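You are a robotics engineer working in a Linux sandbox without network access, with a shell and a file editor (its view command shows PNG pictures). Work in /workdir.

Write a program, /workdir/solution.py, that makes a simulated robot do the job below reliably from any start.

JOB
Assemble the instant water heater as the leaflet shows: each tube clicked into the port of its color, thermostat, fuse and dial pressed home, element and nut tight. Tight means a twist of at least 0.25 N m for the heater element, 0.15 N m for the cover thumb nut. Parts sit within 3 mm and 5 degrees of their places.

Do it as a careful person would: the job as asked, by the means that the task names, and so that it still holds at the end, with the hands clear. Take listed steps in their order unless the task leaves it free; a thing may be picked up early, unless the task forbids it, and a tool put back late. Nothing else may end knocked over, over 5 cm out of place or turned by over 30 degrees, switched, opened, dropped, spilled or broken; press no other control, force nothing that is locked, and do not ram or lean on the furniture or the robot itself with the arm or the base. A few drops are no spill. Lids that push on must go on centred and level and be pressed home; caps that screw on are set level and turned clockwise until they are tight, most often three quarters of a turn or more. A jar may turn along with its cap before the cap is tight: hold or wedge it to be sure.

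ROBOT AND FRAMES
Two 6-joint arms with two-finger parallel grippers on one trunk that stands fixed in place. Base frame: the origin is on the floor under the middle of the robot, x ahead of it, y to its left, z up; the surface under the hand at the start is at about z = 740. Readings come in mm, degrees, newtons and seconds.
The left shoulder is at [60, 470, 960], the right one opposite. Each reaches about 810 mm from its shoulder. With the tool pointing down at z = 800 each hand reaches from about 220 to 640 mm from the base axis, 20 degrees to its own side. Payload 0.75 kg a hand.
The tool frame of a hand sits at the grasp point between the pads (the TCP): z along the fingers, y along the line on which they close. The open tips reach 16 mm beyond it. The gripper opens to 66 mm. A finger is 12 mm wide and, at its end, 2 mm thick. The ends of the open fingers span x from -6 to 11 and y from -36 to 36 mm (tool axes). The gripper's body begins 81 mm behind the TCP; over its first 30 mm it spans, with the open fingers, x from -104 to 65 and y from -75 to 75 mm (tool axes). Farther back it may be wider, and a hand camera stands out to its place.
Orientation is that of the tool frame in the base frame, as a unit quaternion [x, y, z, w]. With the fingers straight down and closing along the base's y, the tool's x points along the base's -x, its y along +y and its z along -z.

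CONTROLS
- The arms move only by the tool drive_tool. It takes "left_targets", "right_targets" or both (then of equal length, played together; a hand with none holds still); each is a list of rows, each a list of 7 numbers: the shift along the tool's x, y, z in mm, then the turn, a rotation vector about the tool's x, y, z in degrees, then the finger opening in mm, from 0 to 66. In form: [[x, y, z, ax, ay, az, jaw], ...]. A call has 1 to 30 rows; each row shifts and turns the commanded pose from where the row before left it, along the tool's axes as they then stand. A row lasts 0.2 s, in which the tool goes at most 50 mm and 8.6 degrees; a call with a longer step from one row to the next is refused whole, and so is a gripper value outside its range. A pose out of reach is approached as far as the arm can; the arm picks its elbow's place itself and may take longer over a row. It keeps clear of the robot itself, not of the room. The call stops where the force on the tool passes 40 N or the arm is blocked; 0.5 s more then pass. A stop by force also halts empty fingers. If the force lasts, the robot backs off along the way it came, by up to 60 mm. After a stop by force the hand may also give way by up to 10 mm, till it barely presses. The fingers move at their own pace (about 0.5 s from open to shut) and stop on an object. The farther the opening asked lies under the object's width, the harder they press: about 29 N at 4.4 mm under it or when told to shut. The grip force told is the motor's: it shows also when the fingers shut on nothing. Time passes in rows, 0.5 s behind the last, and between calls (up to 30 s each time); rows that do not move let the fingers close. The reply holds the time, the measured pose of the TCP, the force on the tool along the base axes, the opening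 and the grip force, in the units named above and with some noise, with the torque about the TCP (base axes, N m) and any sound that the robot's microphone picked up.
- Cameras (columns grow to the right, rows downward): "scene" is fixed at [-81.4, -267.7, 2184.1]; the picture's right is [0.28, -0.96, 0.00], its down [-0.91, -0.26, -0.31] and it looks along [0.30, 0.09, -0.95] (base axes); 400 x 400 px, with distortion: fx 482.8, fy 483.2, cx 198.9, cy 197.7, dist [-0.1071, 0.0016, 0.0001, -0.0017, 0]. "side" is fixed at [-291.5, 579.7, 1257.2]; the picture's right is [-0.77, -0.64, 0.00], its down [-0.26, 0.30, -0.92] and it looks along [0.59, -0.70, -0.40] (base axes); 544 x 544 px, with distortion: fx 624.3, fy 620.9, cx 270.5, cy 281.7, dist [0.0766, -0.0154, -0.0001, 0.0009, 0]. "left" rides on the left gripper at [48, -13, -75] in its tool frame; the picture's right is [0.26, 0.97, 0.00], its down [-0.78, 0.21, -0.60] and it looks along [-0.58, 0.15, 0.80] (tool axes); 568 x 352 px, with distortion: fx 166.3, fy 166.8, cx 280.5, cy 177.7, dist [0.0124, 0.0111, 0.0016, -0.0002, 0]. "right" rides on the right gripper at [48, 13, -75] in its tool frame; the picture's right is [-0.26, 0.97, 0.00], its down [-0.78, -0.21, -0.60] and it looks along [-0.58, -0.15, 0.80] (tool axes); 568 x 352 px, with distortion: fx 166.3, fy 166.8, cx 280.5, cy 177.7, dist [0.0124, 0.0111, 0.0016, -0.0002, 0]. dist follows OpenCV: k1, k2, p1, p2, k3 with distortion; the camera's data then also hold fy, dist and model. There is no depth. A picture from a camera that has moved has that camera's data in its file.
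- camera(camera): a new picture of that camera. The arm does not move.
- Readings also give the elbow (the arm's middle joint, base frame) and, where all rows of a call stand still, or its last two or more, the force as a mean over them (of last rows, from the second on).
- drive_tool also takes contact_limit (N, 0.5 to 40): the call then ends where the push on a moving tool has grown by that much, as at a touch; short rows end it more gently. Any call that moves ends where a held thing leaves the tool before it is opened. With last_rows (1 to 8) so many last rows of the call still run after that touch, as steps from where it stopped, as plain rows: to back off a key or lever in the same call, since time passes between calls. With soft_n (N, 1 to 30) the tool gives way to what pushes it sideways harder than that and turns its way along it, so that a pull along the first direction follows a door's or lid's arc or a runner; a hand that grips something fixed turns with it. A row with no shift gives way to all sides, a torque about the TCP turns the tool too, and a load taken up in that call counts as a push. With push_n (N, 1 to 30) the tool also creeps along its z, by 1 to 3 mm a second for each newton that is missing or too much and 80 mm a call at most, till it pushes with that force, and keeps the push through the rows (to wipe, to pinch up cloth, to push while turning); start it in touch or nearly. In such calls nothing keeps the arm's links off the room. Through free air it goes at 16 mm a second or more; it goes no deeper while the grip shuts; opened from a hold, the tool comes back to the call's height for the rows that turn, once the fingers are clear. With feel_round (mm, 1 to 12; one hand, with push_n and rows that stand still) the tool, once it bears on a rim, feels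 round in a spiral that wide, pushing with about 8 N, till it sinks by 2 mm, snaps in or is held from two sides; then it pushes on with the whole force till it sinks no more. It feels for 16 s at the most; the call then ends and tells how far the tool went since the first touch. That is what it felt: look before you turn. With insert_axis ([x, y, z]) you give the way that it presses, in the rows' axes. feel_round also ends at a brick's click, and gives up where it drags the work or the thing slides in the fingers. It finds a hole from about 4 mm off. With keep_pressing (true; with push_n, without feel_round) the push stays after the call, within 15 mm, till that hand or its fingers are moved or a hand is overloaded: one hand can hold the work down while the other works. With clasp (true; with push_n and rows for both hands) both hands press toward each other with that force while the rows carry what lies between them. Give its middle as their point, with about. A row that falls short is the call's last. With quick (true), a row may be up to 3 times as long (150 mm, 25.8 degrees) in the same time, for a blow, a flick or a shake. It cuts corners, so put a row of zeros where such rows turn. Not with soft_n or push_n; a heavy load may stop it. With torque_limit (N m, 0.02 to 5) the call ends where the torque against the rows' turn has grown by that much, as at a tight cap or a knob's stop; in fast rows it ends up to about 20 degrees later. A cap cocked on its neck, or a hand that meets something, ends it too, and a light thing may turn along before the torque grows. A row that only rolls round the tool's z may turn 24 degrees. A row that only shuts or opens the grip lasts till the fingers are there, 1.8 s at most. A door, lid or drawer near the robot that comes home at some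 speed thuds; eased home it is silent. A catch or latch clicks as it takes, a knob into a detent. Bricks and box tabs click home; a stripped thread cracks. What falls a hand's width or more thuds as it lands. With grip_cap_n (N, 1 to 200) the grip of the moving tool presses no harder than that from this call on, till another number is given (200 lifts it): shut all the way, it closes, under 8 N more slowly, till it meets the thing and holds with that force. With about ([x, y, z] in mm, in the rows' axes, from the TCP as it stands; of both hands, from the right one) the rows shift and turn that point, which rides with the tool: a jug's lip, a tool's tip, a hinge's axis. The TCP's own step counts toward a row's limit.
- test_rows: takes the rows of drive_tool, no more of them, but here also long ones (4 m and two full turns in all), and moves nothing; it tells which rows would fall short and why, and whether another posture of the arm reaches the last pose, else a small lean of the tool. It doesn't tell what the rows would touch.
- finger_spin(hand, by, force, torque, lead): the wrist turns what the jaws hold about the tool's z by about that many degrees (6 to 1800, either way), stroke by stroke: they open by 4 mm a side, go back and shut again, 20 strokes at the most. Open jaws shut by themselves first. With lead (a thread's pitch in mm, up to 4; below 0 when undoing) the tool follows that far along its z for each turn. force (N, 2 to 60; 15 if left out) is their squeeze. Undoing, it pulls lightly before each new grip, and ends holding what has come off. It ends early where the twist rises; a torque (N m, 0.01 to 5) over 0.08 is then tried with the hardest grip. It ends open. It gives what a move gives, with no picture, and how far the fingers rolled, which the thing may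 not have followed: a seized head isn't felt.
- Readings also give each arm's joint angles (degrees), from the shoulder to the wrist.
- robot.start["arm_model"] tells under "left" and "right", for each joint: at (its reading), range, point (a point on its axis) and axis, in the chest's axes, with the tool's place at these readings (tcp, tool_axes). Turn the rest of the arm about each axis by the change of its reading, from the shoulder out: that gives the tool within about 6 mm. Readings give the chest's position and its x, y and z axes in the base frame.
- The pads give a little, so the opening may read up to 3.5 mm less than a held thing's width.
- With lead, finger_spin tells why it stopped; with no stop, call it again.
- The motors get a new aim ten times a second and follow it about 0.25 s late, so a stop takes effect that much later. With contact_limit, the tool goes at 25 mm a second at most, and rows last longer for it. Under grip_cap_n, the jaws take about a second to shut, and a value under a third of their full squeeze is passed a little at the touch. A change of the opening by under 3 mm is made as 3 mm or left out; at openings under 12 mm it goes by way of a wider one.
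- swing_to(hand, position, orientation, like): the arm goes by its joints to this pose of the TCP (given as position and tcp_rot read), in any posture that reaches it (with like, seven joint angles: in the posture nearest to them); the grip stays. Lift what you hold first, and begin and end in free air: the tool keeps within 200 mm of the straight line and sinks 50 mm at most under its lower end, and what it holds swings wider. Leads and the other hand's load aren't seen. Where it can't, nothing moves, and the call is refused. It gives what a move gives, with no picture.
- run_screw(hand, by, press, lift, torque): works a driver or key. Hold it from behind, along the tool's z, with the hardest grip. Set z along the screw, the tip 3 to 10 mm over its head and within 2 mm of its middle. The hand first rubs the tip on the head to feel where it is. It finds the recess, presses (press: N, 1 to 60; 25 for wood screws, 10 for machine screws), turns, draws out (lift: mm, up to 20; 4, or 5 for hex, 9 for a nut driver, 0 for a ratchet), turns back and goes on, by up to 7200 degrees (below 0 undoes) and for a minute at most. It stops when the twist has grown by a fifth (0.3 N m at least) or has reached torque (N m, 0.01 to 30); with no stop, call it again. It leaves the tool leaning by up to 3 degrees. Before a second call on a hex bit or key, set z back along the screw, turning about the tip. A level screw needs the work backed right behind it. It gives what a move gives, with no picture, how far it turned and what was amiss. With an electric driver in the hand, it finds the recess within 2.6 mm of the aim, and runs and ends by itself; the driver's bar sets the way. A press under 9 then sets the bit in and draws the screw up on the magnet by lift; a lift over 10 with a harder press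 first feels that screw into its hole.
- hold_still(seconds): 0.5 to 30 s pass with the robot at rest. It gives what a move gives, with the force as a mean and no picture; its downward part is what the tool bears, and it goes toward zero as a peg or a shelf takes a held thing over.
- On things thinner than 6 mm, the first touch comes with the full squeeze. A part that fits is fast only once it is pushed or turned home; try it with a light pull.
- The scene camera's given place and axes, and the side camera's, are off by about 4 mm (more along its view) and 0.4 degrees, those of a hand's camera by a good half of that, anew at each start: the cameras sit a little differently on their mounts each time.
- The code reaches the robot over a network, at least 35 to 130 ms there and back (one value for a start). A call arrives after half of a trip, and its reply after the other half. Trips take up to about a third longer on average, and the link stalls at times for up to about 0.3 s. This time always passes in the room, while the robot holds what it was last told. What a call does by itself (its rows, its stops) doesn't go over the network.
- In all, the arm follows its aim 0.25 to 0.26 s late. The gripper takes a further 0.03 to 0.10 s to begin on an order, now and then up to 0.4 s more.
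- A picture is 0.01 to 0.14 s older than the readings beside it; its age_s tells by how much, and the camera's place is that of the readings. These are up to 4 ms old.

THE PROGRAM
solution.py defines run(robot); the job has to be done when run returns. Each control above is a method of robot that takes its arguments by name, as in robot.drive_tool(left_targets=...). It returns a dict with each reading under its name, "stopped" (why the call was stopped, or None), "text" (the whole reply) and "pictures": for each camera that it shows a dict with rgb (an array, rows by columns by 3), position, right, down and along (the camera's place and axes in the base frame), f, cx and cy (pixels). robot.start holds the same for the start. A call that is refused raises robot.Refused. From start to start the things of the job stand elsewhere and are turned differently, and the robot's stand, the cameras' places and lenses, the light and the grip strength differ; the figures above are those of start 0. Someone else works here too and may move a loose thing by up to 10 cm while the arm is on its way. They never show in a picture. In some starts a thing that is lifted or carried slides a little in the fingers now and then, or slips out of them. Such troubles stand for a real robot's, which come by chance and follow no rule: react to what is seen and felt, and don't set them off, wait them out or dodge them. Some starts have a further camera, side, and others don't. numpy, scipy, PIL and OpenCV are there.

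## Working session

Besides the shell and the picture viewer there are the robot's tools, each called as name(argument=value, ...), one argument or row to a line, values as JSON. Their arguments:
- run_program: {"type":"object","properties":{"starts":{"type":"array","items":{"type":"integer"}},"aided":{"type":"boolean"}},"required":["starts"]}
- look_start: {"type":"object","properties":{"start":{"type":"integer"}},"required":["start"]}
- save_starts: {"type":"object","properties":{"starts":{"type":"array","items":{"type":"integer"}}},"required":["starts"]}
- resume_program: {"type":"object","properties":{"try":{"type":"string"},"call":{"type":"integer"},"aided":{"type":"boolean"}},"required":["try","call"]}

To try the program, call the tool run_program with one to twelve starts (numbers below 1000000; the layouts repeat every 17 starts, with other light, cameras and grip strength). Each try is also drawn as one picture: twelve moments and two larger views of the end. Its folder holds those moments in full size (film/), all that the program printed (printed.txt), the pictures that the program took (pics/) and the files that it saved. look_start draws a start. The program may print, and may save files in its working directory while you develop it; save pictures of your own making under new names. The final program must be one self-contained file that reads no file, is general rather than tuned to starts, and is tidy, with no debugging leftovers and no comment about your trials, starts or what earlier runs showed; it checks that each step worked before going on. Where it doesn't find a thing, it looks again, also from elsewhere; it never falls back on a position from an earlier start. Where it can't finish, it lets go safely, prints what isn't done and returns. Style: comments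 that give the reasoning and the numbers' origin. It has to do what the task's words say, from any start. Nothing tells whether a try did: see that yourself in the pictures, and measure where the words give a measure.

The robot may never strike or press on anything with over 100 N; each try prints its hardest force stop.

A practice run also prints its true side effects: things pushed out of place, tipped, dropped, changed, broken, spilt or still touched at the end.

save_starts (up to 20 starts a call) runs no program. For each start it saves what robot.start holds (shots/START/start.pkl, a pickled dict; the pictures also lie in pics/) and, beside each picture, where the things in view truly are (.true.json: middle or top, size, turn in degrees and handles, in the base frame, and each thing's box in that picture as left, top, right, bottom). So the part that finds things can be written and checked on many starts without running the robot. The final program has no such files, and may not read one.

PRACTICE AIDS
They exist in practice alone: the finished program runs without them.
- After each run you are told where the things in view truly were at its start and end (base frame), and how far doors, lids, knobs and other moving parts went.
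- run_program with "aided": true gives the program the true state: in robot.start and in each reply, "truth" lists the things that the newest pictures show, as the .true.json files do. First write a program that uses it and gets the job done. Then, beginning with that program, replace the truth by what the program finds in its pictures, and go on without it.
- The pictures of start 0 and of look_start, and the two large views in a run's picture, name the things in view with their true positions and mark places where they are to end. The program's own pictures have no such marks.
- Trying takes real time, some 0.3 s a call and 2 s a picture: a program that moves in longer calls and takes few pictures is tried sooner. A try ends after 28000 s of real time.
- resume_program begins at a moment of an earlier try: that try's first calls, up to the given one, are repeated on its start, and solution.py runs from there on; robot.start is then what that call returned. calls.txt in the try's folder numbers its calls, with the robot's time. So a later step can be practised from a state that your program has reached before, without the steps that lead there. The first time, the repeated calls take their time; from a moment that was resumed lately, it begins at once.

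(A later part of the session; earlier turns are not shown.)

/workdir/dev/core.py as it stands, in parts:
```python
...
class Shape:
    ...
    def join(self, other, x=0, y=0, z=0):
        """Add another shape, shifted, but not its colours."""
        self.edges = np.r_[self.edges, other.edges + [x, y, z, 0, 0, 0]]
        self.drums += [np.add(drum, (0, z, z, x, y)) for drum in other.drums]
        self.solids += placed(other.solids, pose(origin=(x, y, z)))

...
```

run_program(
  starts=[70,74,75,76,77,78,80,84,86,88,89,90],
)

```text
start 70: the program ran to its end; ended at 1970 s after 1158 calls; force stops 1, the hardest at 40 N; side effects: none; picture: runs/047_start70/film.png
truly, at the start (base frame, mm): instant heater case middle [415.0, -111.0, 839.0], turned 23.0 degrees; heater gasket middle [368.0, 210.0, 748.0], turned -85.0 degrees; port collet middle [413.0, -337.0, 751.0], turned -93.0 degrees; port collet middle [410.0, -407.0, 751.0], turned -93.0 degrees; port collet middle [407.0, -477.0, 751.0], turned -93.0 degrees; wiring cover middle [563.0, 157.0, 768.0], turned -85.0 degrees; heater element middle [385.0, 71.0, 790.0], turned -85.0 degrees; thermostat middle [379.0, 140.0, 766.0], turned -85.0 degrees; thermal fuse middle [443.0, 216.0, 752.0], turned -85.0 degrees; cover thumb nut middle [332.0, -353.0, 750.0], turned -93.0 degrees; thermostat dial middle [328.0, -453.0, 751.0], turned -93.0 degrees; blue inlet tube middle [513.0, -341.0, 794.0], turned -93.0 degrees; white vent tube middle [510.0, -411.0, 794.0], turned -93.0 degrees; red outlet tube middle [507.0, -481.0, 794.0], turned -93.0 degrees; tube tray middle [430.0, -408.0, 757.0], turned -93.0 degrees; heater tray middle [479.0, 149.0, 778.0], turned -85.0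 degrees
truly, at the end (base frame, mm): instant heater case middle [416.0, -111.0, 839.0], turned 23.0 degrees; heater gasket middle [381.0, -147.0, 883.0], turned -138.0 degrees; port collet middle [398.0, -67.0, 892.0], turned -139.0 degrees; port collet middle [448.0, -45.0, 892.0], turned -75.0 degrees; port collet middle [347.0, -88.0, 892.0], turned 30.0 degrees; wiring cover middle [425.0, -129.0, 903.0], turned 23.0 degrees; heater element middle [381.0, -148.0, 861.0], turned -100.0 degrees; thermostat middle [466.0, -95.0, 902.0], turned -155.0 degrees; thermal fuse middle [481.0, -130.0, 887.0], turned 99.0 degrees; cover thumb nut middle [430.0, -127.0, 934.0], turned -86.0 degrees; thermostat dial middle [466.0, -95.0, 922.0], turned -60.0 degrees; blue inlet tube middle [347.0, -88.0, 929.0], turned -55.0 degrees; white vent tube middle [398.0, -67.0, 929.0], turned -46.0 degrees; red outlet tube middle [448.0, -45.0, 929.0], turned -41.0 degrees; tube tray middle [430.0, -408.0, 757.0], turned -93.0 degrees; heater tray middle [478.0, 149.0, 778.0], turned -85.0 degrees
Trouble: the fuse is not where it was seen.

start 74: the program ran to its end; ended at 2229 s after 1317 calls; force stops 7, the hardest at 40 N; side effects: none; picture: runs/047_start74/film.png
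truly, at the start (base frame, mm): instant heater case middle [441.0, -134.0, 839.0], turned 115.0 degrees; heater gasket middle [374.0, 208.0, 748.0], turned -95.0 degrees; port collet middle [394.0, -357.0, 751.0], turned -88.0 degrees; port collet middle [396.0, -427.0, 751.0], turned -88.0 degrees; port collet middle [398.0, -497.0, 751.0], turned -88.0 degrees; wiring cover middle [558.0, 121.0, 768.0], turned -95.0 degrees; heater element middle [367.0, 68.0, 790.0], turned -95.0 degrees; thermostat middle [373.0, 137.0, 766.0], turned -95.0 degrees; thermal fuse middle [449.0, 201.0, 752.0], turned -95.0 degrees; cover thumb nut middle [314.0, -379.0, 750.0], turned -88.0 degrees; thermostat dial middle [317.0, -479.0, 751.0], turned -88.0 degrees; blue inlet tube middle [494.0, -354.0, 794.0], turned -88.0 degrees; white vent tube middle [496.0, -424.0, 794.0], turned -88.0 degrees; red outlet tube middle [498.0, -494.0, 794.0], turned -88.0 degrees; tube tray middle [416.0, -426.0, 757.0], turned -88.0 degrees
truly, at the end (base frame, mm): instant heater case middle [416.0, -132.0, 839.0], turned 129.0 degrees; heater gasket middle [461.0, -156.0, 883.0], turned -172.0 degrees; port collet middle [344.0, -119.0, 892.0], turned -36.0 degrees; port collet middle [413.0, -205.0, 892.0], turned -51.0 degrees; port collet middle [379.0, -162.0, 892.0], turned -46.0 degrees; wiring cover middle [433.0, -119.0, 903.0], turned 130.0 degrees; heater element middle [461.0, -156.0, 861.0], turned -87.0 degrees; thermostat middle [388.0, -88.0, 902.0], turned -50.0 degrees; thermal fuse middle [418.0, -64.0, 887.0], turned -178.0 degrees; cover thumb nut middle [428.0, -114.0, 934.0], turned -74.0 degrees; thermostat dial middle [388.0, -88.0, 922.0], turned -94.0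 degrees; blue inlet tube middle [413.0, -205.0, 929.0], turned -64.0 degrees; white vent tube middle [379.0, -162.0, 929.0], turned -51.0 degrees; red outlet tube middle [344.0, -119.0, 929.0], turned -23.0 degrees; tube tray middle [415.0, -426.0, 757.0], turned -89.0 degrees; heater tray middle [472.0, 128.0, 778.0], turned -95.0 degrees
Trouble: stopped in row 3 (right hand): the force on the tool passed its limit at 40 N (the readings are from after the stop); the commanded pose is now the measured one.
Trouble: stopped in row 5 (right hand): the force on the tool passed its limit at 40 N (the readings are from after the stop); the commanded pose is now the measured one.
Trouble: stopped in row 4 (right hand): the force on the tool passed its limit at 40 N (the readings are from after the stop); the commanded pose is now the measured one.
Trouble: stopped in row 5 (right hand): the force on the tool passed its limit at 40 N (the readings are from after the stop); the commanded pose is now the measured one.
Trouble: stopped in row 5 (right hand): the force on the tool passed its limit at 40 N (the readings are from after the stop); the commanded pose is now the measured one.
Trouble: stopped in row 5 (right hand): the force on the tool passed its limit at 40 N (the readings are from after the stop); the commanded pose is now the measured one.
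Trouble: stopped in row 5 (right hand): the force on the tool passed its limit at 40 N (the readings are from after the stop); the commanded pose is now the measured one.
Trouble: the fuse does not go into its seat.

start 75: the program ran to its end; ended at 3297 s after 1738 calls; force stops 1, the hardest at 48 N; side effects: none; picture: runs/047_start75/film.png
truly, at the start (base frame, mm): instant heater case middle [453.0, -33.0, 839.0], turned -17.0 degrees; heater gasket middle [326.0, 286.0, 748.0], turned -89.0 degrees; port collet middle [408.0, -298.0, 751.0], turned -85.0 degrees; port collet middle [415.0, -368.0, 751.0], turned -85.0 degrees; port collet middle [421.0, -438.0, 751.0], turned -85.0 degrees; wiring cover middle [517.0, 219.0, 768.0], turned -89.0 degrees; heater element middle [332.0, 146.0, 790.0], turned -89.0 degrees; thermostat middle [332.0, 216.0, 766.0], turned -89.0 degrees; thermal fuse middle [401.0, 287.0, 752.0], turned -89.0 degrees; cover thumb nut middle [330.0, -326.0, 750.0], turned -85.0 degrees; thermostat dial middle [340.0, -425.0, 751.0], turned -85.0 degrees; blue inlet tube middle [508.0, -289.0, 794.0], turned -85.0 degrees; white vent tube middle [514.0, -359.0, 794.0], turned -85.0 degrees; red outlet tube middle [521.0, -428.0, 794.0], turned -85.0 degrees; tube tray middle [435.0, -366.0, 757.0], turned -85.0 degrees; heater tray middle [432.0, 218.0, 778.0], turned -89.0 degrees
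truly, at the end (base frame, mm): instant heater case middle [453.0, -25.0, 839.0], turned -11.0 degrees; heater gasket middle [403.0, -36.0, 883.0], turned 155.0 degrees; port collet middle [517.0, 12.0, 892.0], turned -12.0 degrees; port collet middle [407.0, 32.0, 897.0], turned -61.0 degrees; port collet middle [456.0, 24.0, 892.0], turned 132.0 degrees; wiring cover middle [450.0, -44.0, 903.0], turned -11.0 degrees; heater element middle [403.0, -36.0, 861.0], turned -96.0 degrees; thermostat middle [503.0, -39.0, 905.0], turned 140.0 degrees; cover thumb nut middle [455.0, -46.0, 934.0], turned -88.0 degrees; thermostat dial middle [507.0, -42.0, 925.0], turned 112.0 degrees; blue inlet tube middle [508.0, -289.0, 794.0], turned -85.0 degrees; white vent tube middle [514.0, -359.0, 794.0], turned -85.0 degrees; red outlet tube middle [516.0, 12.0, 929.0], turned 154.0 degrees; tube tray middle [434.0, -366.0, 757.0], turned -85.0 degrees; heater tray middle [432.0, 217.0, 778.0], turned -89.0 degrees
Trouble: the collet for the white port is not seen in its seat.
Trouble: stopped in row 1 (left hand): the force on the tool passed its limit at 48 N (the readings are from after the stop); the commanded pose is now the measured one.
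Trouble: the collet for the white port is not where it was seen.
Trouble: the collet for the white port cannot be found.
Trouble: the collet for the white port cannot be found.
Trouble: the collet for the white port cannot be found.
Trouble: the collet for the white port cannot be found.
Trouble: the collet for the white port cannot be found.
Trouble: the collet for the white port cannot be found.
Trouble: the collet for the white port cannot be found.
Trouble: the collet for the white port cannot be found.
Not done: white tube, blue tube

start 76: the program ran to its end; ended at 1758 s after 1036 calls; force stops 0; side effects: none; picture: runs/047_start76/film.png
truly, at the start (base frame, mm): instant heater case middle [363.0, -63.0, 839.0], turned -165.0 degrees; heater gasket middle [302.0, 263.0, 748.0], turned -89.0 degrees; port collet middle [365.0, -251.0, 751.0], turned -99.0 degrees; port collet middle [355.0, -320.0, 751.0], turned -99.0 degrees; port collet middle [344.0, -389.0, 751.0], turned -99.0 degrees; wiring cover middle [493.0, 197.0, 768.0], turned -89.0 degrees; heater element middle [309.0, 124.0, 790.0], turned -89.0 degrees; thermostat middle [308.0, 194.0, 766.0], turned -89.0 degrees; thermal fuse middle [377.0, 265.0, 752.0], turned -89.0 degrees; cover thumb nut middle [283.0, -258.0, 750.0], turned -99.0 degrees; thermostat dial middle [268.0, -357.0, 751.0], turned -99.0 degrees; blue inlet tube middle [464.0, -266.0, 794.0], turned -99.0 degrees; white vent tube middle [453.0, -335.0, 794.0], turned -99.0 degrees; red outlet tube middle [443.0, -404.0, 794.0], turned -99.0 degrees; heater tray middle [408.0, 195.0, 778.0], turned -89.0 degrees; tube tray middle [374.0, -323.0, 757.0], turned -99.0 degrees
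truly, at the end (base frame, mm): instant heater case middle [363.0, -60.0, 839.0], turned -166.0 degrees; heater gasket middle [404.0, -30.0, 883.0], turned -117.0 degrees; port collet middle [322.0, -120.0, 892.0], turned -89.0 degrees; port collet middle [428.0, -94.0, 892.0], turned -152.0 degrees; port collet middle [375.0, -107.0, 892.0], turned -147.0 degrees; wiring cover middle [358.0, -40.0, 903.0], turned -166.0 degrees; heater element middle [404.0, -29.0, 861.0], turned -125.0 degrees; thermostat middle [312.0, -68.0, 902.0], turned -166.0 degrees; thermal fuse middle [303.0, -31.0, 887.0], turned -105.0 degrees; cover thumb nut middle [353.0, -42.0, 934.0], turned -61.0 degrees; thermostat dial middle [312.0, -68.0, 922.0], turned 137.0 degrees; blue inlet tube middle [428.0, -94.0, 929.0], turned -81.0 degrees; white vent tube middle [375.0, -107.0, 929.0], turned -73.0 degrees; red outlet tube middle [322.0, -120.0, 929.0], turned -56.0 degrees; tube tray middle [374.0, -323.0, 757.0], turned -99.0 degrees; heater tray middle [408.0, 195.0, 778.0], turned -89.0 degrees

start 77: the program ran to its end; ended at 2025 s after 1172 calls; force stops 2, the hardest at 40 N; side effects: none; picture: runs/047_start77/film.png
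truly, at the start (base frame, mm): instant heater case middle [435.0, -135.0, 839.0], turned -29.0 degrees; heater gasket middle [358.0, 210.0, 748.0], turned -88.0 degrees; port collet middle [401.0, -363.0, 751.0], turned -91.0 degrees; port collet middle [399.0, -433.0, 751.0], turned -91.0 degrees; port collet middle [397.0, -503.0, 751.0], turned -91.0 degrees; wiring cover middle [550.0, 145.0, 768.0], turned -88.0 degrees; heater element middle [367.0, 70.0, 790.0], turned -88.0 degrees; thermostat middle [365.0, 140.0, 766.0], turned -88.0 degrees; thermal fuse middle [433.0, 212.0, 752.0], turned -88.0 degrees; cover thumb nut middle [320.0, -381.0, 750.0], turned -91.0 degrees; thermostat dial middle [318.0, -481.0, 751.0], turned -91.0 degrees; blue inlet tube middle [501.0, -365.0, 794.0], turned -91.0 degrees; white vent tube middle [499.0, -435.0, 794.0], turned -91.0 degrees; red outlet tube middle [497.0, -505.0, 794.0], turned -91.0 degrees; heater tray middle [465.0, 143.0, 778.0], turned -88.0 degrees; tube tray middle [419.0, -433.0, 757.0], turned -91.0 degrees
truly, at the end (base frame, mm): instant heater case middle [435.0, -135.0, 839.0], turned -29.0 degrees; heater gasket middle [383.0, -130.0, 883.0], turned 149.0 degrees; port collet middle [458.0, -93.0, 892.0], turned -124.0 degrees; port collet middle [410.0, -66.0, 892.0], turned -114.0 degrees; port collet middle [506.0, -120.0, 892.0], turned 22.0 degrees; wiring cover middle [426.0, -152.0, 903.0], turned -28.0 degrees; heater element middle [384.0, -130.0, 861.0], turned -101.0 degrees; thermostat middle [478.0, -164.0, 902.0], turned 151.0 degrees; thermal fuse middle [460.0, -198.0, 887.0], turned -148.0 degrees; cover thumb nut middle [431.0, -155.0, 934.0], turned -89.0 degrees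; thermostat dial middle [478.0, -164.0, 922.0], turned -64.0 degrees; blue inlet tube middle [410.0, -66.0, 929.0], turned -56.0 degrees; white vent tube middle [458.0, -93.0, 929.0], turned -35.0 degrees; red outlet tube middle [506.0, -120.0, 929.0], turned -47.0 degrees; tube tray middle [419.0, -433.0, 757.0], turned -92.0 degrees; heater tray middle [464.0, 142.0, 778.0], turned -88.0 degrees
Trouble: the cover is not where it was seen.

start 78: the program ran to its end; ended at 1926 s after 1129 calls; force stops 0; side effects: none; picture: runs/047_start78/film.png
truly, at the start (base frame, mm): instant heater case middle [413.0, -126.0, 839.0], turned -114.0 degrees; heater gasket middle [309.0, 195.0, 748.0], turned -85.0 degrees; port collet middle [418.0, -331.0, 751.0], turned -89.0 degrees; port collet middle [419.0, -401.0, 751.0], turned -89.0 degrees; port collet middle [419.0, -471.0, 751.0], turned -89.0 degrees; wiring cover middle [505.0, 142.0, 768.0], turned -85.0 degrees; heater element middle [327.0, 56.0, 790.0], turned -85.0 degrees; thermostat middle [320.0, 126.0, 766.0], turned -85.0 degrees; thermal fuse middle [384.0, 202.0, 752.0], turned -85.0 degrees; cover thumb nut middle [338.0, -351.0, 750.0], turned -89.0 degrees; thermostat dial middle [339.0, -451.0, 751.0], turned -89.0 degrees; blue inlet tube middle [518.0, -330.0, 794.0], turned -89.0 degrees; white vent tube middle [519.0, -400.0, 794.0], turned -89.0 degrees; red outlet tube middle [519.0, -470.0, 794.0], turned -89.0 degrees; heater tray middle [420.0, 135.0, 778.0], turned -85.0 degrees; tube tray middle [439.0, -400.0, 757.0], turned -89.0 degrees
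truly, at the end (base frame, mm): instant heater case middle [411.0, -125.0, 839.0], turned -115.0 degrees; heater gasket middle [412.0, -74.0, 883.0], turned -170.0 degrees; port collet middle [478.0, -95.0, 892.0], turned 34.0 degrees; port collet middle [432.0, -195.0, 892.0], turned -161.0 degrees; port collet middle [455.0, -145.0, 892.0], turned 34.0 degrees; wiring cover middle [393.0, -116.0, 903.0], turned -115.0 degrees; heater element middle [413.0, -74.0, 861.0], turned -93.0 degrees; thermostat middle [385.0, -170.0, 902.0], turned -114.0 degrees; thermal fuse middle [351.0, -154.0, 887.0], turned 150.0 degrees; cover thumb nut middle [391.0, -122.0, 934.0], turned -76.0 degrees; thermostat dial middle [385.0, -170.0, 922.0], turned -41.0 degrees; blue inlet tube middle [478.0, -95.0, 929.0], turned -68.0 degrees; white vent tube middle [455.0, -145.0, 929.0], turned -67.0 degrees; red outlet tube middle [432.0, -195.0, 929.0], turned -58.0 degrees; tube tray middle [438.0, -401.0, 757.0], turned -89.0 degrees; heater tray middle [419.0, 134.0, 778.0], turned -85.0 degrees

start 80: the program ran to its end; ended at 2059 s after 1222 calls; force stops 1, the hardest at 40 N; side effects: none; picture: runs/047_start80/film.png
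truly, at the start (base frame, mm): instant heater case middle [369.0, -122.0, 839.0], turned -114.0 degrees; heater gasket middle [345.0, 223.0, 748.0], turned -89.0 degrees; port collet middle [401.0, -320.0, 751.0], turned -86.0 degrees; port collet middle [407.0, -390.0, 751.0], turned -86.0 degrees; port collet middle [412.0, -459.0, 751.0], turned -86.0 degrees; wiring cover middle [535.0, 155.0, 768.0], turned -89.0 degrees; heater element middle [351.0, 83.0, 790.0], turned -89.0 degrees; thermostat middle [350.0, 153.0, 766.0], turned -89.0 degrees; thermal fuse middle [420.0, 224.0, 752.0], turned -89.0 degrees; cover thumb nut middle [323.0, -346.0, 750.0], turned -86.0 degrees; thermostat dial middle [330.0, -445.0, 751.0], turned -86.0 degrees; blue inlet tube middle [501.0, -313.0, 794.0], turned -86.0 degrees; white vent tube middle [506.0, -382.0, 794.0], turned -86.0 degrees; red outlet tube middle [511.0, -452.0, 794.0], turned -86.0 degrees; tube tray middle [426.0, -388.0, 757.0], turned -86.0 degrees; heater tray middle [450.0, 154.0, 778.0], turned -89.0 degrees
truly, at the end (base frame, mm): instant heater case middle [367.0, -121.0, 839.0], turned -114.0 degrees; heater gasket middle [367.0, -70.0, 883.0], turned -168.0 degrees; port collet middle [411.0, -141.0, 892.0], turned 32.0 degrees; port collet middle [389.0, -191.0, 892.0], turned -157.0 degrees; port collet middle [433.0, -91.0, 892.0], turned 37.0 degrees; wiring cover middle [349.0, -114.0, 903.0], turned -114.0 degrees; heater element middle [368.0, -70.0, 861.0], turned -129.0 degrees; thermostat middle [342.0, -167.0, 902.0], turned -113.0 degrees; thermal fuse middle [307.0, -152.0, 887.0], turned 127.0 degrees; cover thumb nut middle [346.0, -119.0, 934.0], turned -79.0 degrees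; thermostat dial middle [342.0, -167.0, 922.0], turned -30.0 degrees; blue inlet tube middle [433.0, -90.0, 929.0], turned -50.0 degrees; white vent tube middle [411.0, -141.0, 929.0], turned -64.0 degrees; red outlet tube middle [389.0, -191.0, 929.0], turned -46.0 degrees; tube tray middle [427.0, -389.0, 757.0], turned -86.0 degrees; heater tray middle [450.0, 154.0, 778.0], turned -89.0 degrees
Trouble: the dial does not go into its seat.

start 84: the program ran to its end; ended at 1905 s after 1106 calls; force stops 2, the hardest at 40 N; side effects: none; picture: runs/047_start84/film.png
truly, at the start (base frame, mm): instant heater case middle [375.0, -88.0, 839.0], turned -79.0 degrees; heater gasket middle [308.0, 237.0, 748.0], turned -89.0 degrees; port collet middle [405.0, -353.0, 751.0], turned -87.0 degrees; port collet middle [408.0, -423.0, 751.0], turned -87.0 degrees; port collet middle [411.0, -493.0, 751.0], turned -87.0 degrees; wiring cover middle [499.0, 169.0, 768.0], turned -89.0 degrees; heater element middle [315.0, 97.0, 790.0], turned -89.0 degrees; thermostat middle [314.0, 167.0, 766.0], turned -89.0 degrees; thermal fuse middle [383.0, 238.0, 752.0], turned -89.0 degrees; cover thumb nut middle [326.0, -377.0, 750.0], turned -87.0 degrees; thermostat dial middle [330.0, -476.0, 751.0], turned -87.0 degrees; blue inlet tube middle [504.0, -348.0, 794.0], turned -87.0 degrees; white vent tube middle [508.0, -418.0, 794.0], turned -87.0 degrees; red outlet tube middle [511.0, -488.0, 794.0], turned -87.0 degrees; heater tray middle [414.0, 168.0, 778.0], turned -89.0 degrees; tube tray middle [428.0, -422.0, 757.0], turned -87.0 degrees
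truly, at the end (base frame, mm): instant heater case middle [374.0, -87.0, 839.0], turned -79.0 degrees; heater gasket middle [345.0, -44.0, 883.0], turned 159.0 degrees; port collet middle [432.0, -132.0, 892.0], turned -121.0 degrees; port collet middle [411.0, -24.0, 892.0], turned 37.0 degrees; wiring cover middle [355.0, -90.0, 903.0], turned -78.0 degrees; heater element middle [346.0, -45.0, 861.0], turned -99.0 degrees; thermostat middle [380.0, -139.0, 902.0], turned -79.0 degrees; thermal fuse middle [342.0, -146.0, 887.0], turned 163.0 degrees; cover thumb nut middle [356.0, -97.0, 934.0], turned -61.0 degrees; thermostat dial middle [380.0, -139.0, 922.0], turned -22.0 degrees; blue inlet tube middle [411.0, -24.0, 929.0], turned -46.0 degrees; white vent tube middle [421.0, -78.0, 929.0], turned -60.0 degrees; red outlet tube middle [432.0, -132.0, 929.0], turned -45.0 degrees; tube tray middle [428.0, -421.0, 757.0], turned -87.0 degrees; heater tray middle [414.0, 168.0, 778.0], turned -89.0 degrees

start 86: the program ran to its end; ended at 2014 s after 1165 calls; force stops 4, the hardest at 40 N; side effects: none; picture: runs/047_start86/film.png
truly, at the start (base frame, mm): instant heater case middle [384.0, -59.0, 839.0], turned -64.0 degrees; heater gasket middle [292.0, 272.0, 748.0], turned -89.0 degrees; port collet middle [366.0, -287.0, 751.0], turned -98.0 degrees; port collet middle [356.0, -357.0, 751.0], turned -98.0 degrees; port collet middle [346.0, -426.0, 751.0], turned -98.0 degrees; wiring cover middle [482.0, 204.0, 768.0], turned -89.0 degrees; heater element middle [298.0, 132.0, 790.0], turned -89.0 degrees; thermostat middle [297.0, 202.0, 766.0], turned -89.0 degrees; thermal fuse middle [367.0, 272.0, 752.0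], turned -89.0 degrees; cover thumb nut middle [284.0, -295.0, 750.0], turned -98.0 degrees; thermostat dial middle [270.0, -394.0, 751.0], turned -98.0 degrees; blue inlet tube middle [465.0, -302.0, 794.0], turned -98.0 degrees; white vent tube middle [455.0, -371.0, 794.0], turned -98.0 degrees; red outlet tube middle [445.0, -440.0, 794.0], turned -98.0 degrees; heater tray middle [397.0, 203.0, 778.0], turned -89.0 degrees; tube tray middle [376.0, -359.0, 757.0], turned -98.0 degrees
truly, at the end (base frame, mm): instant heater case middle [383.0, -60.0, 839.0], turned -64.0 degrees; heater gasket middle [345.0, -26.0, 883.0], turned 174.0 degrees; port collet middle [450.0, -88.0, 892.0], turned 168.0 degrees; port collet middle [426.0, -39.0, 892.0], turned -106.0 degrees; port collet middle [401.0, 10.0, 892.0], turned -42.0 degrees; wiring cover middle [364.0, -69.0, 903.0], turned -61.0 degrees; heater element middle [344.0, -26.0, 861.0], turned -102.0 degrees; thermostat middle [401.0, -109.0, 902.0], turned -63.0 degrees; thermal fuse middle [367.0, -125.0, 887.0], turned 176.0 degrees; cover thumb nut middle [367.0, -74.0, 934.0], turned -107.0 degrees; thermostat dial middle [401.0, -109.0, 922.0], turned -16.0 degrees; blue inlet tube middle [402.0, 11.0, 929.0], turned -66.0 degrees; white vent tube middle [426.0, -39.0, 929.0], turned -85.0 degrees; red outlet tube middle [450.0, -88.0, 929.0], turned -89.0 degrees; tube tray middle [376.0, -359.0, 757.0], turned -98.0 degrees; heater tray middle [397.0, 203.0, 778.0], turned -89.0 degrees
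Trouble: the gasket is not seen in its seat.
Trouble: the thumb nut is not where it was seen.
Trouble: stopped in row 3 (right hand): the force on the tool passed its limit at 40 N (the readings are from after the stop); the commanded pose is now the measured one.

start 88: the program ran to its end; ended at 2168 s after 1279 calls; force stops 3, the hardest at 40 N; side effects: none; picture: runs/047_start88/film.png
truly, at the start (base frame, mm): instant heater case middle [459.0, -68.0, 839.0], turned -121.0 degrees; heater gasket middle [321.0, 271.0, 748.0], turned -93.0 degrees; port collet middle [404.0, -271.0, 751.0], turned -90.0 degrees; port collet middle [404.0, -341.0, 751.0], turned -90.0 degrees; port collet middle [404.0, -411.0, 751.0], turned -90.0 degrees; wiring cover middle [506.0, 190.0, 768.0], turned -93.0 degrees; heater element middle [318.0, 131.0, 790.0], turned -93.0 degrees; thermostat middle [322.0, 201.0, 766.0], turned -93.0 degrees; thermal fuse middle [396.0, 267.0, 752.0], turned -93.0 degrees; cover thumb nut middle [324.0, -292.0, 750.0], turned -90.0 degrees; thermostat dial middle [324.0, -392.0, 751.0], turned -90.0 degrees; blue inlet tube middle [504.0, -271.0, 794.0], turned -90.0 degrees; white vent tube middle [504.0, -341.0, 794.0], turned -90.0 degrees; red outlet tube middle [504.0, -411.0, 794.0], turned -90.0 degrees; heater tray middle [422.0, 195.0, 778.0], turned -93.0 degrees; tube tray middle [424.0, -341.0, 757.0], turned -90.0 degrees
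truly, at the end (base frame, mm): instant heater case middle [455.0, -68.0, 839.0], turned -119.0 degrees; heater gasket middle [460.0, -18.0, 883.0], turned 77.0 degrees; port collet middle [497.0, -91.0, 892.0], turned -49.0 degrees; port collet middle [471.0, -139.0, 892.0], turned -123.0 degrees; port collet middle [524.0, -43.0, 892.0], turned 40.0 degrees; wiring cover middle [437.0, -59.0, 903.0], turned -119.0 degrees; heater element middle [461.0, -17.0, 861.0], turned -112.0 degrees; thermostat middle [426.0, -111.0, 902.0], turned -119.0 degrees; thermal fuse middle [393.0, -93.0, 887.0], turned 117.0 degrees; cover thumb nut middle [435.0, -63.0, 934.0], turned -72.0 degrees; thermostat dial middle [426.0, -111.0, 922.0], turned -60.0 degrees; blue inlet tube middle [524.0, -43.0, 929.0], turned -55.0 degrees; white vent tube middle [498.0, -91.0, 929.0], turned -70.0 degrees; red outlet tube middle [471.0, -139.0, 929.0], turned -45.0 degrees; tube tray middle [423.0, -342.0, 757.0], turned -90.0 degrees; heater tray middle [421.0, 194.0, 778.0], turned -93.0 degrees
Trouble: stopped in row 2 (right hand): the force on the tool passed its limit at 40 N (the readings are from after the stop); the commanded pose is now the measured one.

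start 89: the program ran to its end; ended at 2064 s after 1153 calls; force stops 2, the hardest at 40 N; side effects: none; picture: runs/047_start89/film.png
truly, at the start (base frame, mm): instant heater case middle [435.0, -65.0, 839.0], turned -61.0 degrees; heater gasket middle [332.0, 266.0, 748.0], turned -83.0 degrees; port collet middle [401.0, -258.0, 751.0], turned -87.0 degrees; port collet middle [405.0, -328.0, 751.0], turned -87.0 degrees; port collet middle [409.0, -398.0, 751.0], turned -87.0 degrees; wiring cover middle [529.0, 219.0, 768.0], turned -83.0 degrees; heater element middle [353.0, 127.0, 790.0], turned -83.0 degrees; thermostat middle [345.0, 197.0, 766.0], turned -83.0 degrees; thermal fuse middle [407.0, 275.0, 752.0], turned -83.0 degrees; cover thumb nut middle [322.0, -282.0, 750.0], turned -87.0 degrees; thermostat dial middle [328.0, -382.0, 751.0], turned -87.0 degrees; blue inlet tube middle [501.0, -253.0, 794.0], turned -87.0 degrees; white vent tube middle [505.0, -323.0, 794.0], turned -87.0 degrees; red outlet tube middle [509.0, -392.0, 794.0], turned -87.0 degrees; tube tray middle [425.0, -327.0, 757.0], turned -87.0 degrees; heater tray middle [445.0, 209.0, 778.0], turned -83.0 degrees
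truly, at the end (base frame, mm): instant heater case middle [434.0, -65.0, 839.0], turned -61.0 degrees; heater gasket middle [392.0, -34.0, 883.0], turned -92.0 degrees; port collet middle [475.0, -42.0, 892.0], turned -11.0 degrees; port collet middle [448.0, 6.0, 892.0], turned -79.0 degrees; port collet middle [502.0, -90.0, 892.0], turned -61.0 degrees; wiring cover middle [417.0, -75.0, 903.0], turned -63.0 degrees; heater element middle [393.0, -34.0, 861.0], turned -95.0 degrees; thermostat middle [455.0, -113.0, 902.0], turned -62.0 degrees; thermal fuse middle [421.0, -132.0, 887.0], turned -175.0 degrees; cover thumb nut middle [419.0, -80.0, 934.0], turned -142.0 degrees; thermostat dial middle [455.0, -113.0, 922.0], turned -104.0 degrees; blue inlet tube middle [449.0, 6.0, 929.0], turned -62.0 degrees; white vent tube middle [475.0, -42.0, 929.0], turned -57.0 degrees; red outlet tube middle [502.0, -90.0, 929.0], turned -57.0 degrees; tube tray middle [425.0, -327.0, 757.0], turned -87.0 degrees; heater tray middle [444.0, 209.0, 778.0], turned -83.0 degrees

start 90: the program ran to its end; ended at 1883 s after 1096 calls; force stops 1, the hardest at 40 N; side effects: none; picture: runs/047_start90/film.png
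truly, at the start (base frame, mm): instant heater case middle [460.0, -72.0, 839.0], turned -58.0 degrees; heater gasket middle [354.0, 288.0, 748.0], turned -96.0 degrees; port collet middle [396.0, -265.0, 751.0], turned -91.0 degrees; port collet middle [394.0, -335.0, 751.0], turned -91.0 degrees; port collet middle [392.0, -405.0, 751.0], turned -91.0 degrees; wiring cover middle [501.0, 168.0, 768.0], turned 11.0 degrees; heater element middle [344.0, 148.0, 790.0], turned -96.0 degrees; thermostat middle [351.0, 218.0, 766.0], turned -96.0 degrees; thermal fuse middle [429.0, 279.0, 752.0], turned -96.0 degrees; cover thumb nut middle [315.0, -283.0, 750.0], turned -91.0 degrees; thermostat dial middle [313.0, -383.0, 751.0], turned -91.0 degrees; blue inlet tube middle [496.0, -267.0, 794.0], turned -91.0 degrees; white vent tube middle [494.0, -337.0, 794.0], turned -91.0 degrees; red outlet tube middle [492.0, -407.0, 794.0], turned -91.0 degrees; tube tray middle [414.0, -335.0, 757.0], turned -91.0 degrees; heater tray middle [451.0, 207.0, 778.0], turned -96.0 degrees
truly, at the end (base frame, mm): instant heater case middle [457.0, -73.0, 839.0], turned -57.0 degrees; heater gasket middle [414.0, -45.0, 883.0], turned -142.0 degrees; port collet middle [527.0, -93.0, 892.0], turned -43.0 degrees; port collet middle [467.0, -1.0, 892.0], turned 45.0 degrees; port collet middle [497.0, -47.0, 892.0], turned -4.0 degrees; wiring cover middle [440.0, -83.0, 903.0], turned -59.0 degrees; heater element middle [414.0, -44.0, 861.0], turned -117.0 degrees; thermostat middle [481.0, -120.0, 901.0], turned -57.0 degrees; thermal fuse middle [449.0, -140.0, 887.0], turned 176.0 degrees; cover thumb nut middle [443.0, -89.0, 934.0], turned -111.0 degrees; thermostat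 dial middle [481.0, -120.0, 922.0], turned -107.0 degrees; blue inlet tube middle [467.0, -1.0, 929.0], turned -75.0 degrees; white vent tube middle [497.0, -47.0, 929.0], turned -55.0 degrees; red outlet tube middle [527.0, -93.0, 929.0], turned -65.0 degrees; tube tray middle [414.0, -334.0, 757.0], turned -91.0 degrees; heater tray middle [451.0, 207.0, 778.0], turned -96.0 degrees
```

```bash
cd /workdir; cat > dev/stops.py <<'E'
import sys,glob,os
# a swing_to followed by a ~2.5 s slide marks a draw-back; list cameras and swing_tos compactly
run=sys.argv[1]
ps=sorted([os.path.basename(f)[:-4] for f in glob.glob(f'/workdir/runs/{run}/pics/*.png') if not os.path.basename(f).startswith('000')],key=lambda s:int(s.split('_')[0]))
L=[l.split() for l in open(f'/workdir/runs/{run}/calls.txt')];i=0;last=''
out=[]
for k,l in enumerate(L):
    if l[3]=='camera': last=ps[i];i+=1
    if l[3]=='swing_to': out.append(f'{l[0]}@{float(l[1]):.0f}<{last.replace("_right","r").replace("_left","l")}')
print(run,' '.join(out))
E
python3 dev/stops.py 047_start74; python3 dev/stops.py 047_start75; python3 - <<'E'
import cv2,numpy as np
cv2.imwrite('/workdir/v/b.png',np.vstack([cv2.imread(f'/workdir/runs/047_start{n}/film.png')[:600] for n in (74,75)]))
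E
```

```text
047_start74 1@1< 2@2< 83@196<097l 119@255<135l 154@315<181r 197@386<215r 246@460<241r 298@539<294r 341@607<348r 363@640<394r 404@715<440l 458@812<494r 495@878<534l 537@954<581r 544@964<591r 547@969<591r 557@984<601r 560@989<601r 563@994<601r 566@999<601r 641@1118<687r 642@1118<687r 676@1174<723r 711@1229<758r 726@1250<770r 761@1307<810r 775@1326<822r 814@1387<863r 831@1411<876r 872@1481<920r 909@1541<962r 970@1644<977r 1031@1751<1041r 1089@1852<1103r 1128@1920<1162r 1169@1987<1224r 1219@2072<1272r 1267@2150<1321r 1314@2222<1367r 1315@2223<1367r
047_start75 1@1< 2@2< 83@188<094l 116@242<131l 150@302<177r 192@374<209l 254@468<241r 308@551<303r 356@625<360r 384@669<409r 422@739<458l 463@817<499r 498@879<538l 540@954<578r 573@1010<617r 616@1083<659l 636@1120<677r 673@1187<717r 713@1256<758l 727@1275<774l 761@1337<811r 793@1394<844l 810@1418<856l 858@1499<906r 893@1553<946r 954@1654<963r 1016@1760<1026r 1074@1859<1089r 1115@1929<1148r 1150@1997<1207r 1164@2017<1222r 1208@2092<1260r 1218@2108<1285r 1240@2147<1300l 1246@2157<1313l 1305@2301<1373r 1363@2441<1433r 1418@2566<1489r 1514@2786<1586r 1571@2914<1644r 1626@3039<1700r 1677@3159<1752r 1736@3291<1811r
```

View /workdir/v/b.png

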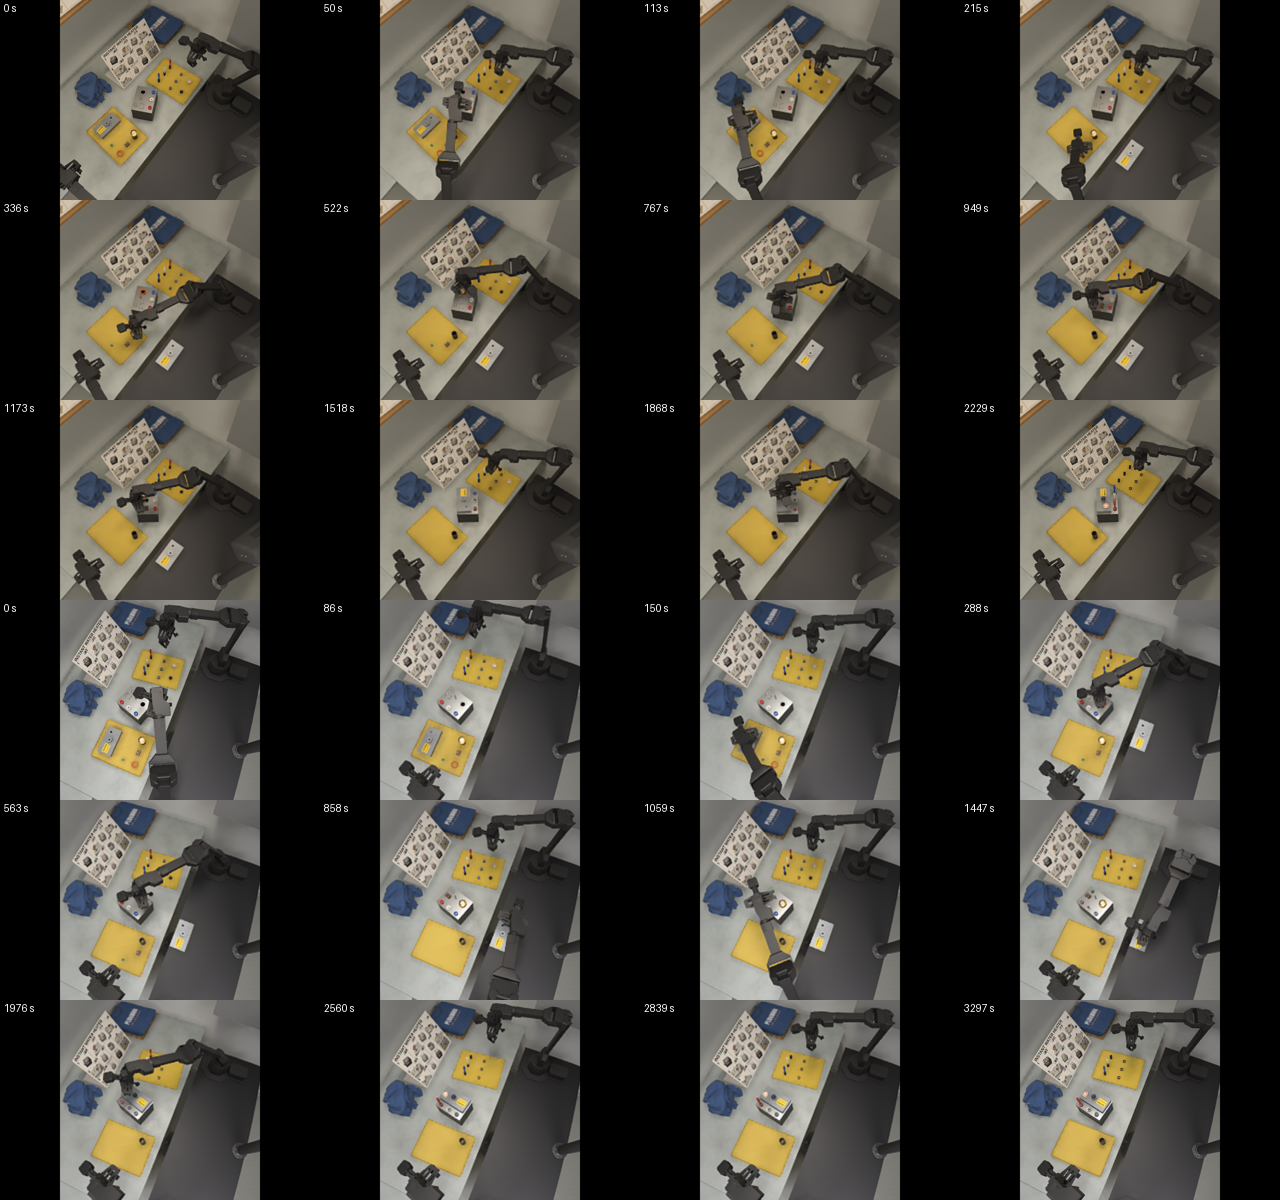

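```bash
cd /workdir; ls; cmp solution.py old/solution_047.py && echo same; wc solution.py; ls dev; ls -d */ | head -50
```

```text
__pycache__
dev
old
pics
runs
shots
solution.py
src
start0
v
same
 1924 12272 98905 solution.py
an1.py
an2.py
an3.py
ba_case.py
bias.py
case_ba.pkl
chk.py
cmap.py
core.py
dbg.py
e1.py
e2.py
e3.py
e4.py
e5.py
e6.py
ed.py
exp.py
exp2.py
exp3.py
fake.py
fd.py
fd2.py
fing.py
fit0.py
fs.py
fs2.py
fs3.py
fs4.py
full.py
geo.py
gfit.py
hook.py
kin0.py
lay.py
lg.py
lib0.py
lint.py
lq.py
mk.sh
mk3.py
mkds.py
mkres.py
mkres2.py
mont.py
obs12.pkl
off.py
ov.py
refit.py
res.pkl
res.py
res2.py
res53.pkl
res53.py
res58.pkl
res58.py
res61.pkl
res63.pkl
res67.pkl
say.sh
sheet.py
stops.py
t1.py
t10.py
t11.py
t12.py
t13.py
t14.py
t15.py
t16.py
t17.py
t18.py
t19.py
t2.py
t20.py
t21.py
t22.py
t23.py
t24.py
t25.py
t26.py
t27.py
t28.py
t29.py
t3.py
t30.py
t31.py
t32.py
t4.py
t5.py
t58.py
t58b.py
t58c.py
t6.py
t7.py
t8.py
t9.py
t9b.py
th.py
vw.py
__pycache__/
dev/
old/
pics/
runs/
shots/
src/
start0/
v/
```

```bash
cd /workdir; cat dev/chk.py; ls runs | tail -30; ls runs/047_start74 | head; cat dev/stops.py
```

```text
import numpy as np
# case(x,y,yaw); gasket; element; thermostat(x,y,z,yaw); fuse; cover(x,y,z,yaw); nut; dial; blue; white; red; collets
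D={49:[(462,-131,158),(512,-130,883),(513,-130,861),(416,-106,902,158),(430,-71,887),(469,-112,903,156),(464,-110,934),(416,-106,922),(495,-196,929),(444,-175,929),(393,-155,929),(495,-196,892),(444,-175,892),(393,-155,892)],
57:[(441,-136,115),(479,-170,883),(479,-170,861),(424,-86,902,-64),(458,-71,887),(460,-127,903,117),(457,-122,934),(424,-86,922),(420,-206,929),(397,-156,929),(374,-106,929),(420,-206,892),(398,-156,892),(375,-106,892)],
61:[(412,-124,-115),(413,-73,883),(414,-73,861),(385,-169,902,-114),(351,-153,887),(394,-115,903,-115),(391,-121,934),(385,-169,922),(479,-94,929),(455,-144,929),(432,-194,929),(479,-94,892),(455,-145,892),(432,-194,892)],
62:[(438,-140,93),(460,-186,883),(460,-185,861),(441,-87,902,-87),(478,-85,887),(459,-138,903,92),(458,-133,934),(441,-87,922),(393,-197,929),(390,-142,929),(387,-87,929),(393,-197,892),(390,-142,892),(387,-87,892)],
63:[(368,-120,-115),(370,-68,883),(370,-69,861),(342,-165,902,-114),(307,-148,887),(351,-111,903,-115),(348,-117,934),(342,-165,922),(435,-90,929),(412,-140,929),(388,-190,929),(435,-90,892),(412,-140,892),(388,-190,892)],
64:[(357,-79,-97),(342,-29,883),(342,-30,861),None,(308,-126,887),(337,-77,903,-97),(336,-83,934),(346,-130,922),(411,-30,929),(404,-84,929),(398,-139,929),(411,-30,892),(404,-85,892),(398,-139,892)],
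65:[(421,-113,-105),(413,-63,883),(413,-63,861),(403,-162,902,-104),(366,-153,887),(401,-108,903,-105),(400,-114,934),(403,-162,922),(481,-72,929),(467,-126,929),(453,-179,929),(481,-72,892),(467,-125,892),(453,-179,892)],
66:[(462,-130,158),(513,-129,883),(513,-129,861),(416,-106,902,158),(430,-71,887),(470,-112,903,156),(464,-110,934),(416,-106,922),(495,-195,929),(444,-175,929),(393,-154,929),(495,-195,892),(445,-175,892),(393,-154,892)],
67:[(374,-87,-78),(344,-45,883),(345,-45,861),(379,-139,902,-78),(342,-147,887),(353,-91,903,-76),(355,-97,934),(379,-139,922),(410,-24,929),(421,-77,929),(432,-131,929),(410,-24,892),(421,-78,892),(432,-131,892)],
68:[(369,-95,16),(329,-127,883),(329,-127,861),(420,-86,902,-164),(430,-122,887),(374,-114,903,15),(380,-113,934),(420,-86,922),(303,-63,929),(356,-49,929),(409,-34,929),(303,-64,892),(356,-49,892),(409,-34,892)]}
N=[(-47,-20,883),(-47,-20,861),(52,-5,902),(52,-43,887),(0,-20,903),(6,-20,934),(52,-5,922),(-55,48,929),(0,48,929),(55,48,929),(-55,48,892),(0,48,892),(55,48,892)]
for k,v in D.items():
    x,y,a=v[0];c,s=np.cos(np.radians(a)),np.sin(np.radians(a));e=[]
    for p,n in zip(v[1:],N):
        if p is None: continue
        d=(p[0]-x,p[1]-y);e.append(np.linalg.norm([c*d[0]+s*d[1]-n[0],-s*d[0]+c*d[1]-n[1],p[2]-n[2]]))
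    print(k,'worst mm',round(max(e),1),'cover deg',v[5][3]-a,'thermostat deg',v[3] and (v[3][3]-a+90)%180-90)
039_start69
039_start71
039_start72
039_start73
041_start53
042_start58
043_start49
043_start57
043_start61
043_start62
043_start63
043_start64
043_start65
043_start66
043_start67
043_start68
045_start63
046_start63
047_start70
047_start74
047_start75
047_start76
047_start77
047_start78
047_start80
047_start84
047_start86
047_start88
047_start89
047_start90
calls.txt
film
film.png
pics
printed.txt
solution.py
import sys,glob,os
# a swing_to followed by a ~2.5 s slide marks a draw-back; list cameras and swing_tos compactly
run=sys.argv[1]
ps=sorted([os.path.basename(f)[:-4] for f in glob.glob(f'/workdir/runs/{run}/pics/*.png') if not os.path.basename(f).startswith('000')],key=lambda s:int(s.split('_')[0]))
L=[l.split() for l in open(f'/workdir/runs/{run}/calls.txt')];i=0;last=''
out=[]
for k,l in enumerate(L):
    if l[3]=='camera': last=ps[i];i+=1
    if l[3]=='swing_to': out.append(f'{l[0]}@{float(l[1]):.0f}<{last.replace("_right","r").replace("_left","l")}')
print(run,' '.join(out))
```

```bash
cd /workdir; for s in 70 74 75 76 77 78 80 84 86 88 89 90; do echo "=== $s"; cat runs/047_start$s/printed.txt | cut -c1-220 | tail -25; done
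```

```text
=== 70
Trouble: the fuse is not where it was seen.
=== 74
Trouble: stopped in row 3 (right hand): the force on the tool passed its limit at 40 N (the readings are from after the stop); the commanded pose is now the measured one.
Trouble: stopped in row 5 (right hand): the force on the tool passed its limit at 40 N (the readings are from after the stop); the commanded pose is now the measured one.
Trouble: stopped in row 4 (right hand): the force on the tool passed its limit at 40 N (the readings are from after the stop); the commanded pose is now the measured one.
Trouble: stopped in row 5 (right hand): the force on the tool passed its limit at 40 N (the readings are from after the stop); the commanded pose is now the measured one.
Trouble: stopped in row 5 (right hand): the force on the tool passed its limit at 40 N (the readings are from after the stop); the commanded pose is now the measured one.
Trouble: stopped in row 5 (right hand): the force on the tool passed its limit at 40 N (the readings are from after the stop); the commanded pose is now the measured one.
Trouble: stopped in row 5 (right hand): the force on the tool passed its limit at 40 N (the readings are from after the stop); the commanded pose is now the measured one.
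Trouble: the fuse does not go into its seat.
=== 75
Trouble: the collet for the white port is not seen in its seat.
Trouble: stopped in row 1 (left hand): the force on the tool passed its limit at 48 N (the readings are from after the stop); the commanded pose is now the measured one.
Trouble: the collet for the white port is not where it was seen.
Trouble: the collet for the white port cannot be found.
Trouble: the collet for the white port cannot be found.
Trouble: the collet for the white port cannot be found.
Trouble: the collet for the white port cannot be found.
Trouble: the collet for the white port cannot be found.
Trouble: the collet for the white port cannot be found.
Trouble: the collet for the white port cannot be found.
Trouble: the collet for the white port cannot be found.
Not done: white tube, blue tube
=== 76
=== 77
Trouble: the cover is not where it was seen.
=== 78
=== 80
Trouble: the dial does not go into its seat.
=== 84
=== 86
Trouble: the gasket is not seen in its seat.
Trouble: the thumb nut is not where it was seen.
Trouble: stopped in row 3 (right hand): the force on the tool passed its limit at 40 N (the readings are from after the stop); the commanded pose is now the measured one.
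=== 88
Trouble: stopped in row 2 (right hand): the force on the tool passed its limit at 40 N (the readings are from after the stop); the commanded pose is now the measured one.
=== 89
=== 90
```

```bash
cd /workdir; ls runs/047_start76/film; python3 -c "
from PIL import Image
import glob
print(Image.open('runs/047_start76/film.png').size)
for f in sorted(glob.glob('runs/047_start76/film/*')):
    try: print(f, Image.open(f).size)
    except Exception as e: print(f,'-')
"; for s in 70 74 75 76 77 78 80 84 86 88 89 90; do cmp -s solution.py runs/047_start$s/solution.py && echo -n "$s same; "; done; echo; python3 dev/lint.py solution.py
```

```text
00_0s.png
01_52s.png
02_113s.png
03_170s.png
04_266s.png
05_414s.png
06_639s.png
07_836s.png
08_1035s.png
09_1213s.png
10_1496s.png
11_1758s.png
(1280, 1000)
runs/047_start76/film/00_0s.png (640, 400)
runs/047_start76/film/01_52s.png (640, 400)
runs/047_start76/film/02_113s.png (640, 400)
runs/047_start76/film/03_170s.png (640, 400)
runs/047_start76/film/04_266s.png (640, 400)
runs/047_start76/film/05_414s.png (640, 400)
runs/047_start76/film/06_639s.png (640, 400)
runs/047_start76/film/07_836s.png (640, 400)
runs/047_start76/film/08_1035s.png (640, 400)
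runs/047_start76/film/09_1213s.png (640, 400)
runs/047_start76/film/10_1496s.png (640, 400)
runs/047_start76/film/11_1758s.png (640, 400)
70 same; 74 same; 75 same; 76 same; 77 same; 78 same; 80 same; 84 same; 86 same; 88 same; 89 same; 90 same; 
unused [] []
long []
```

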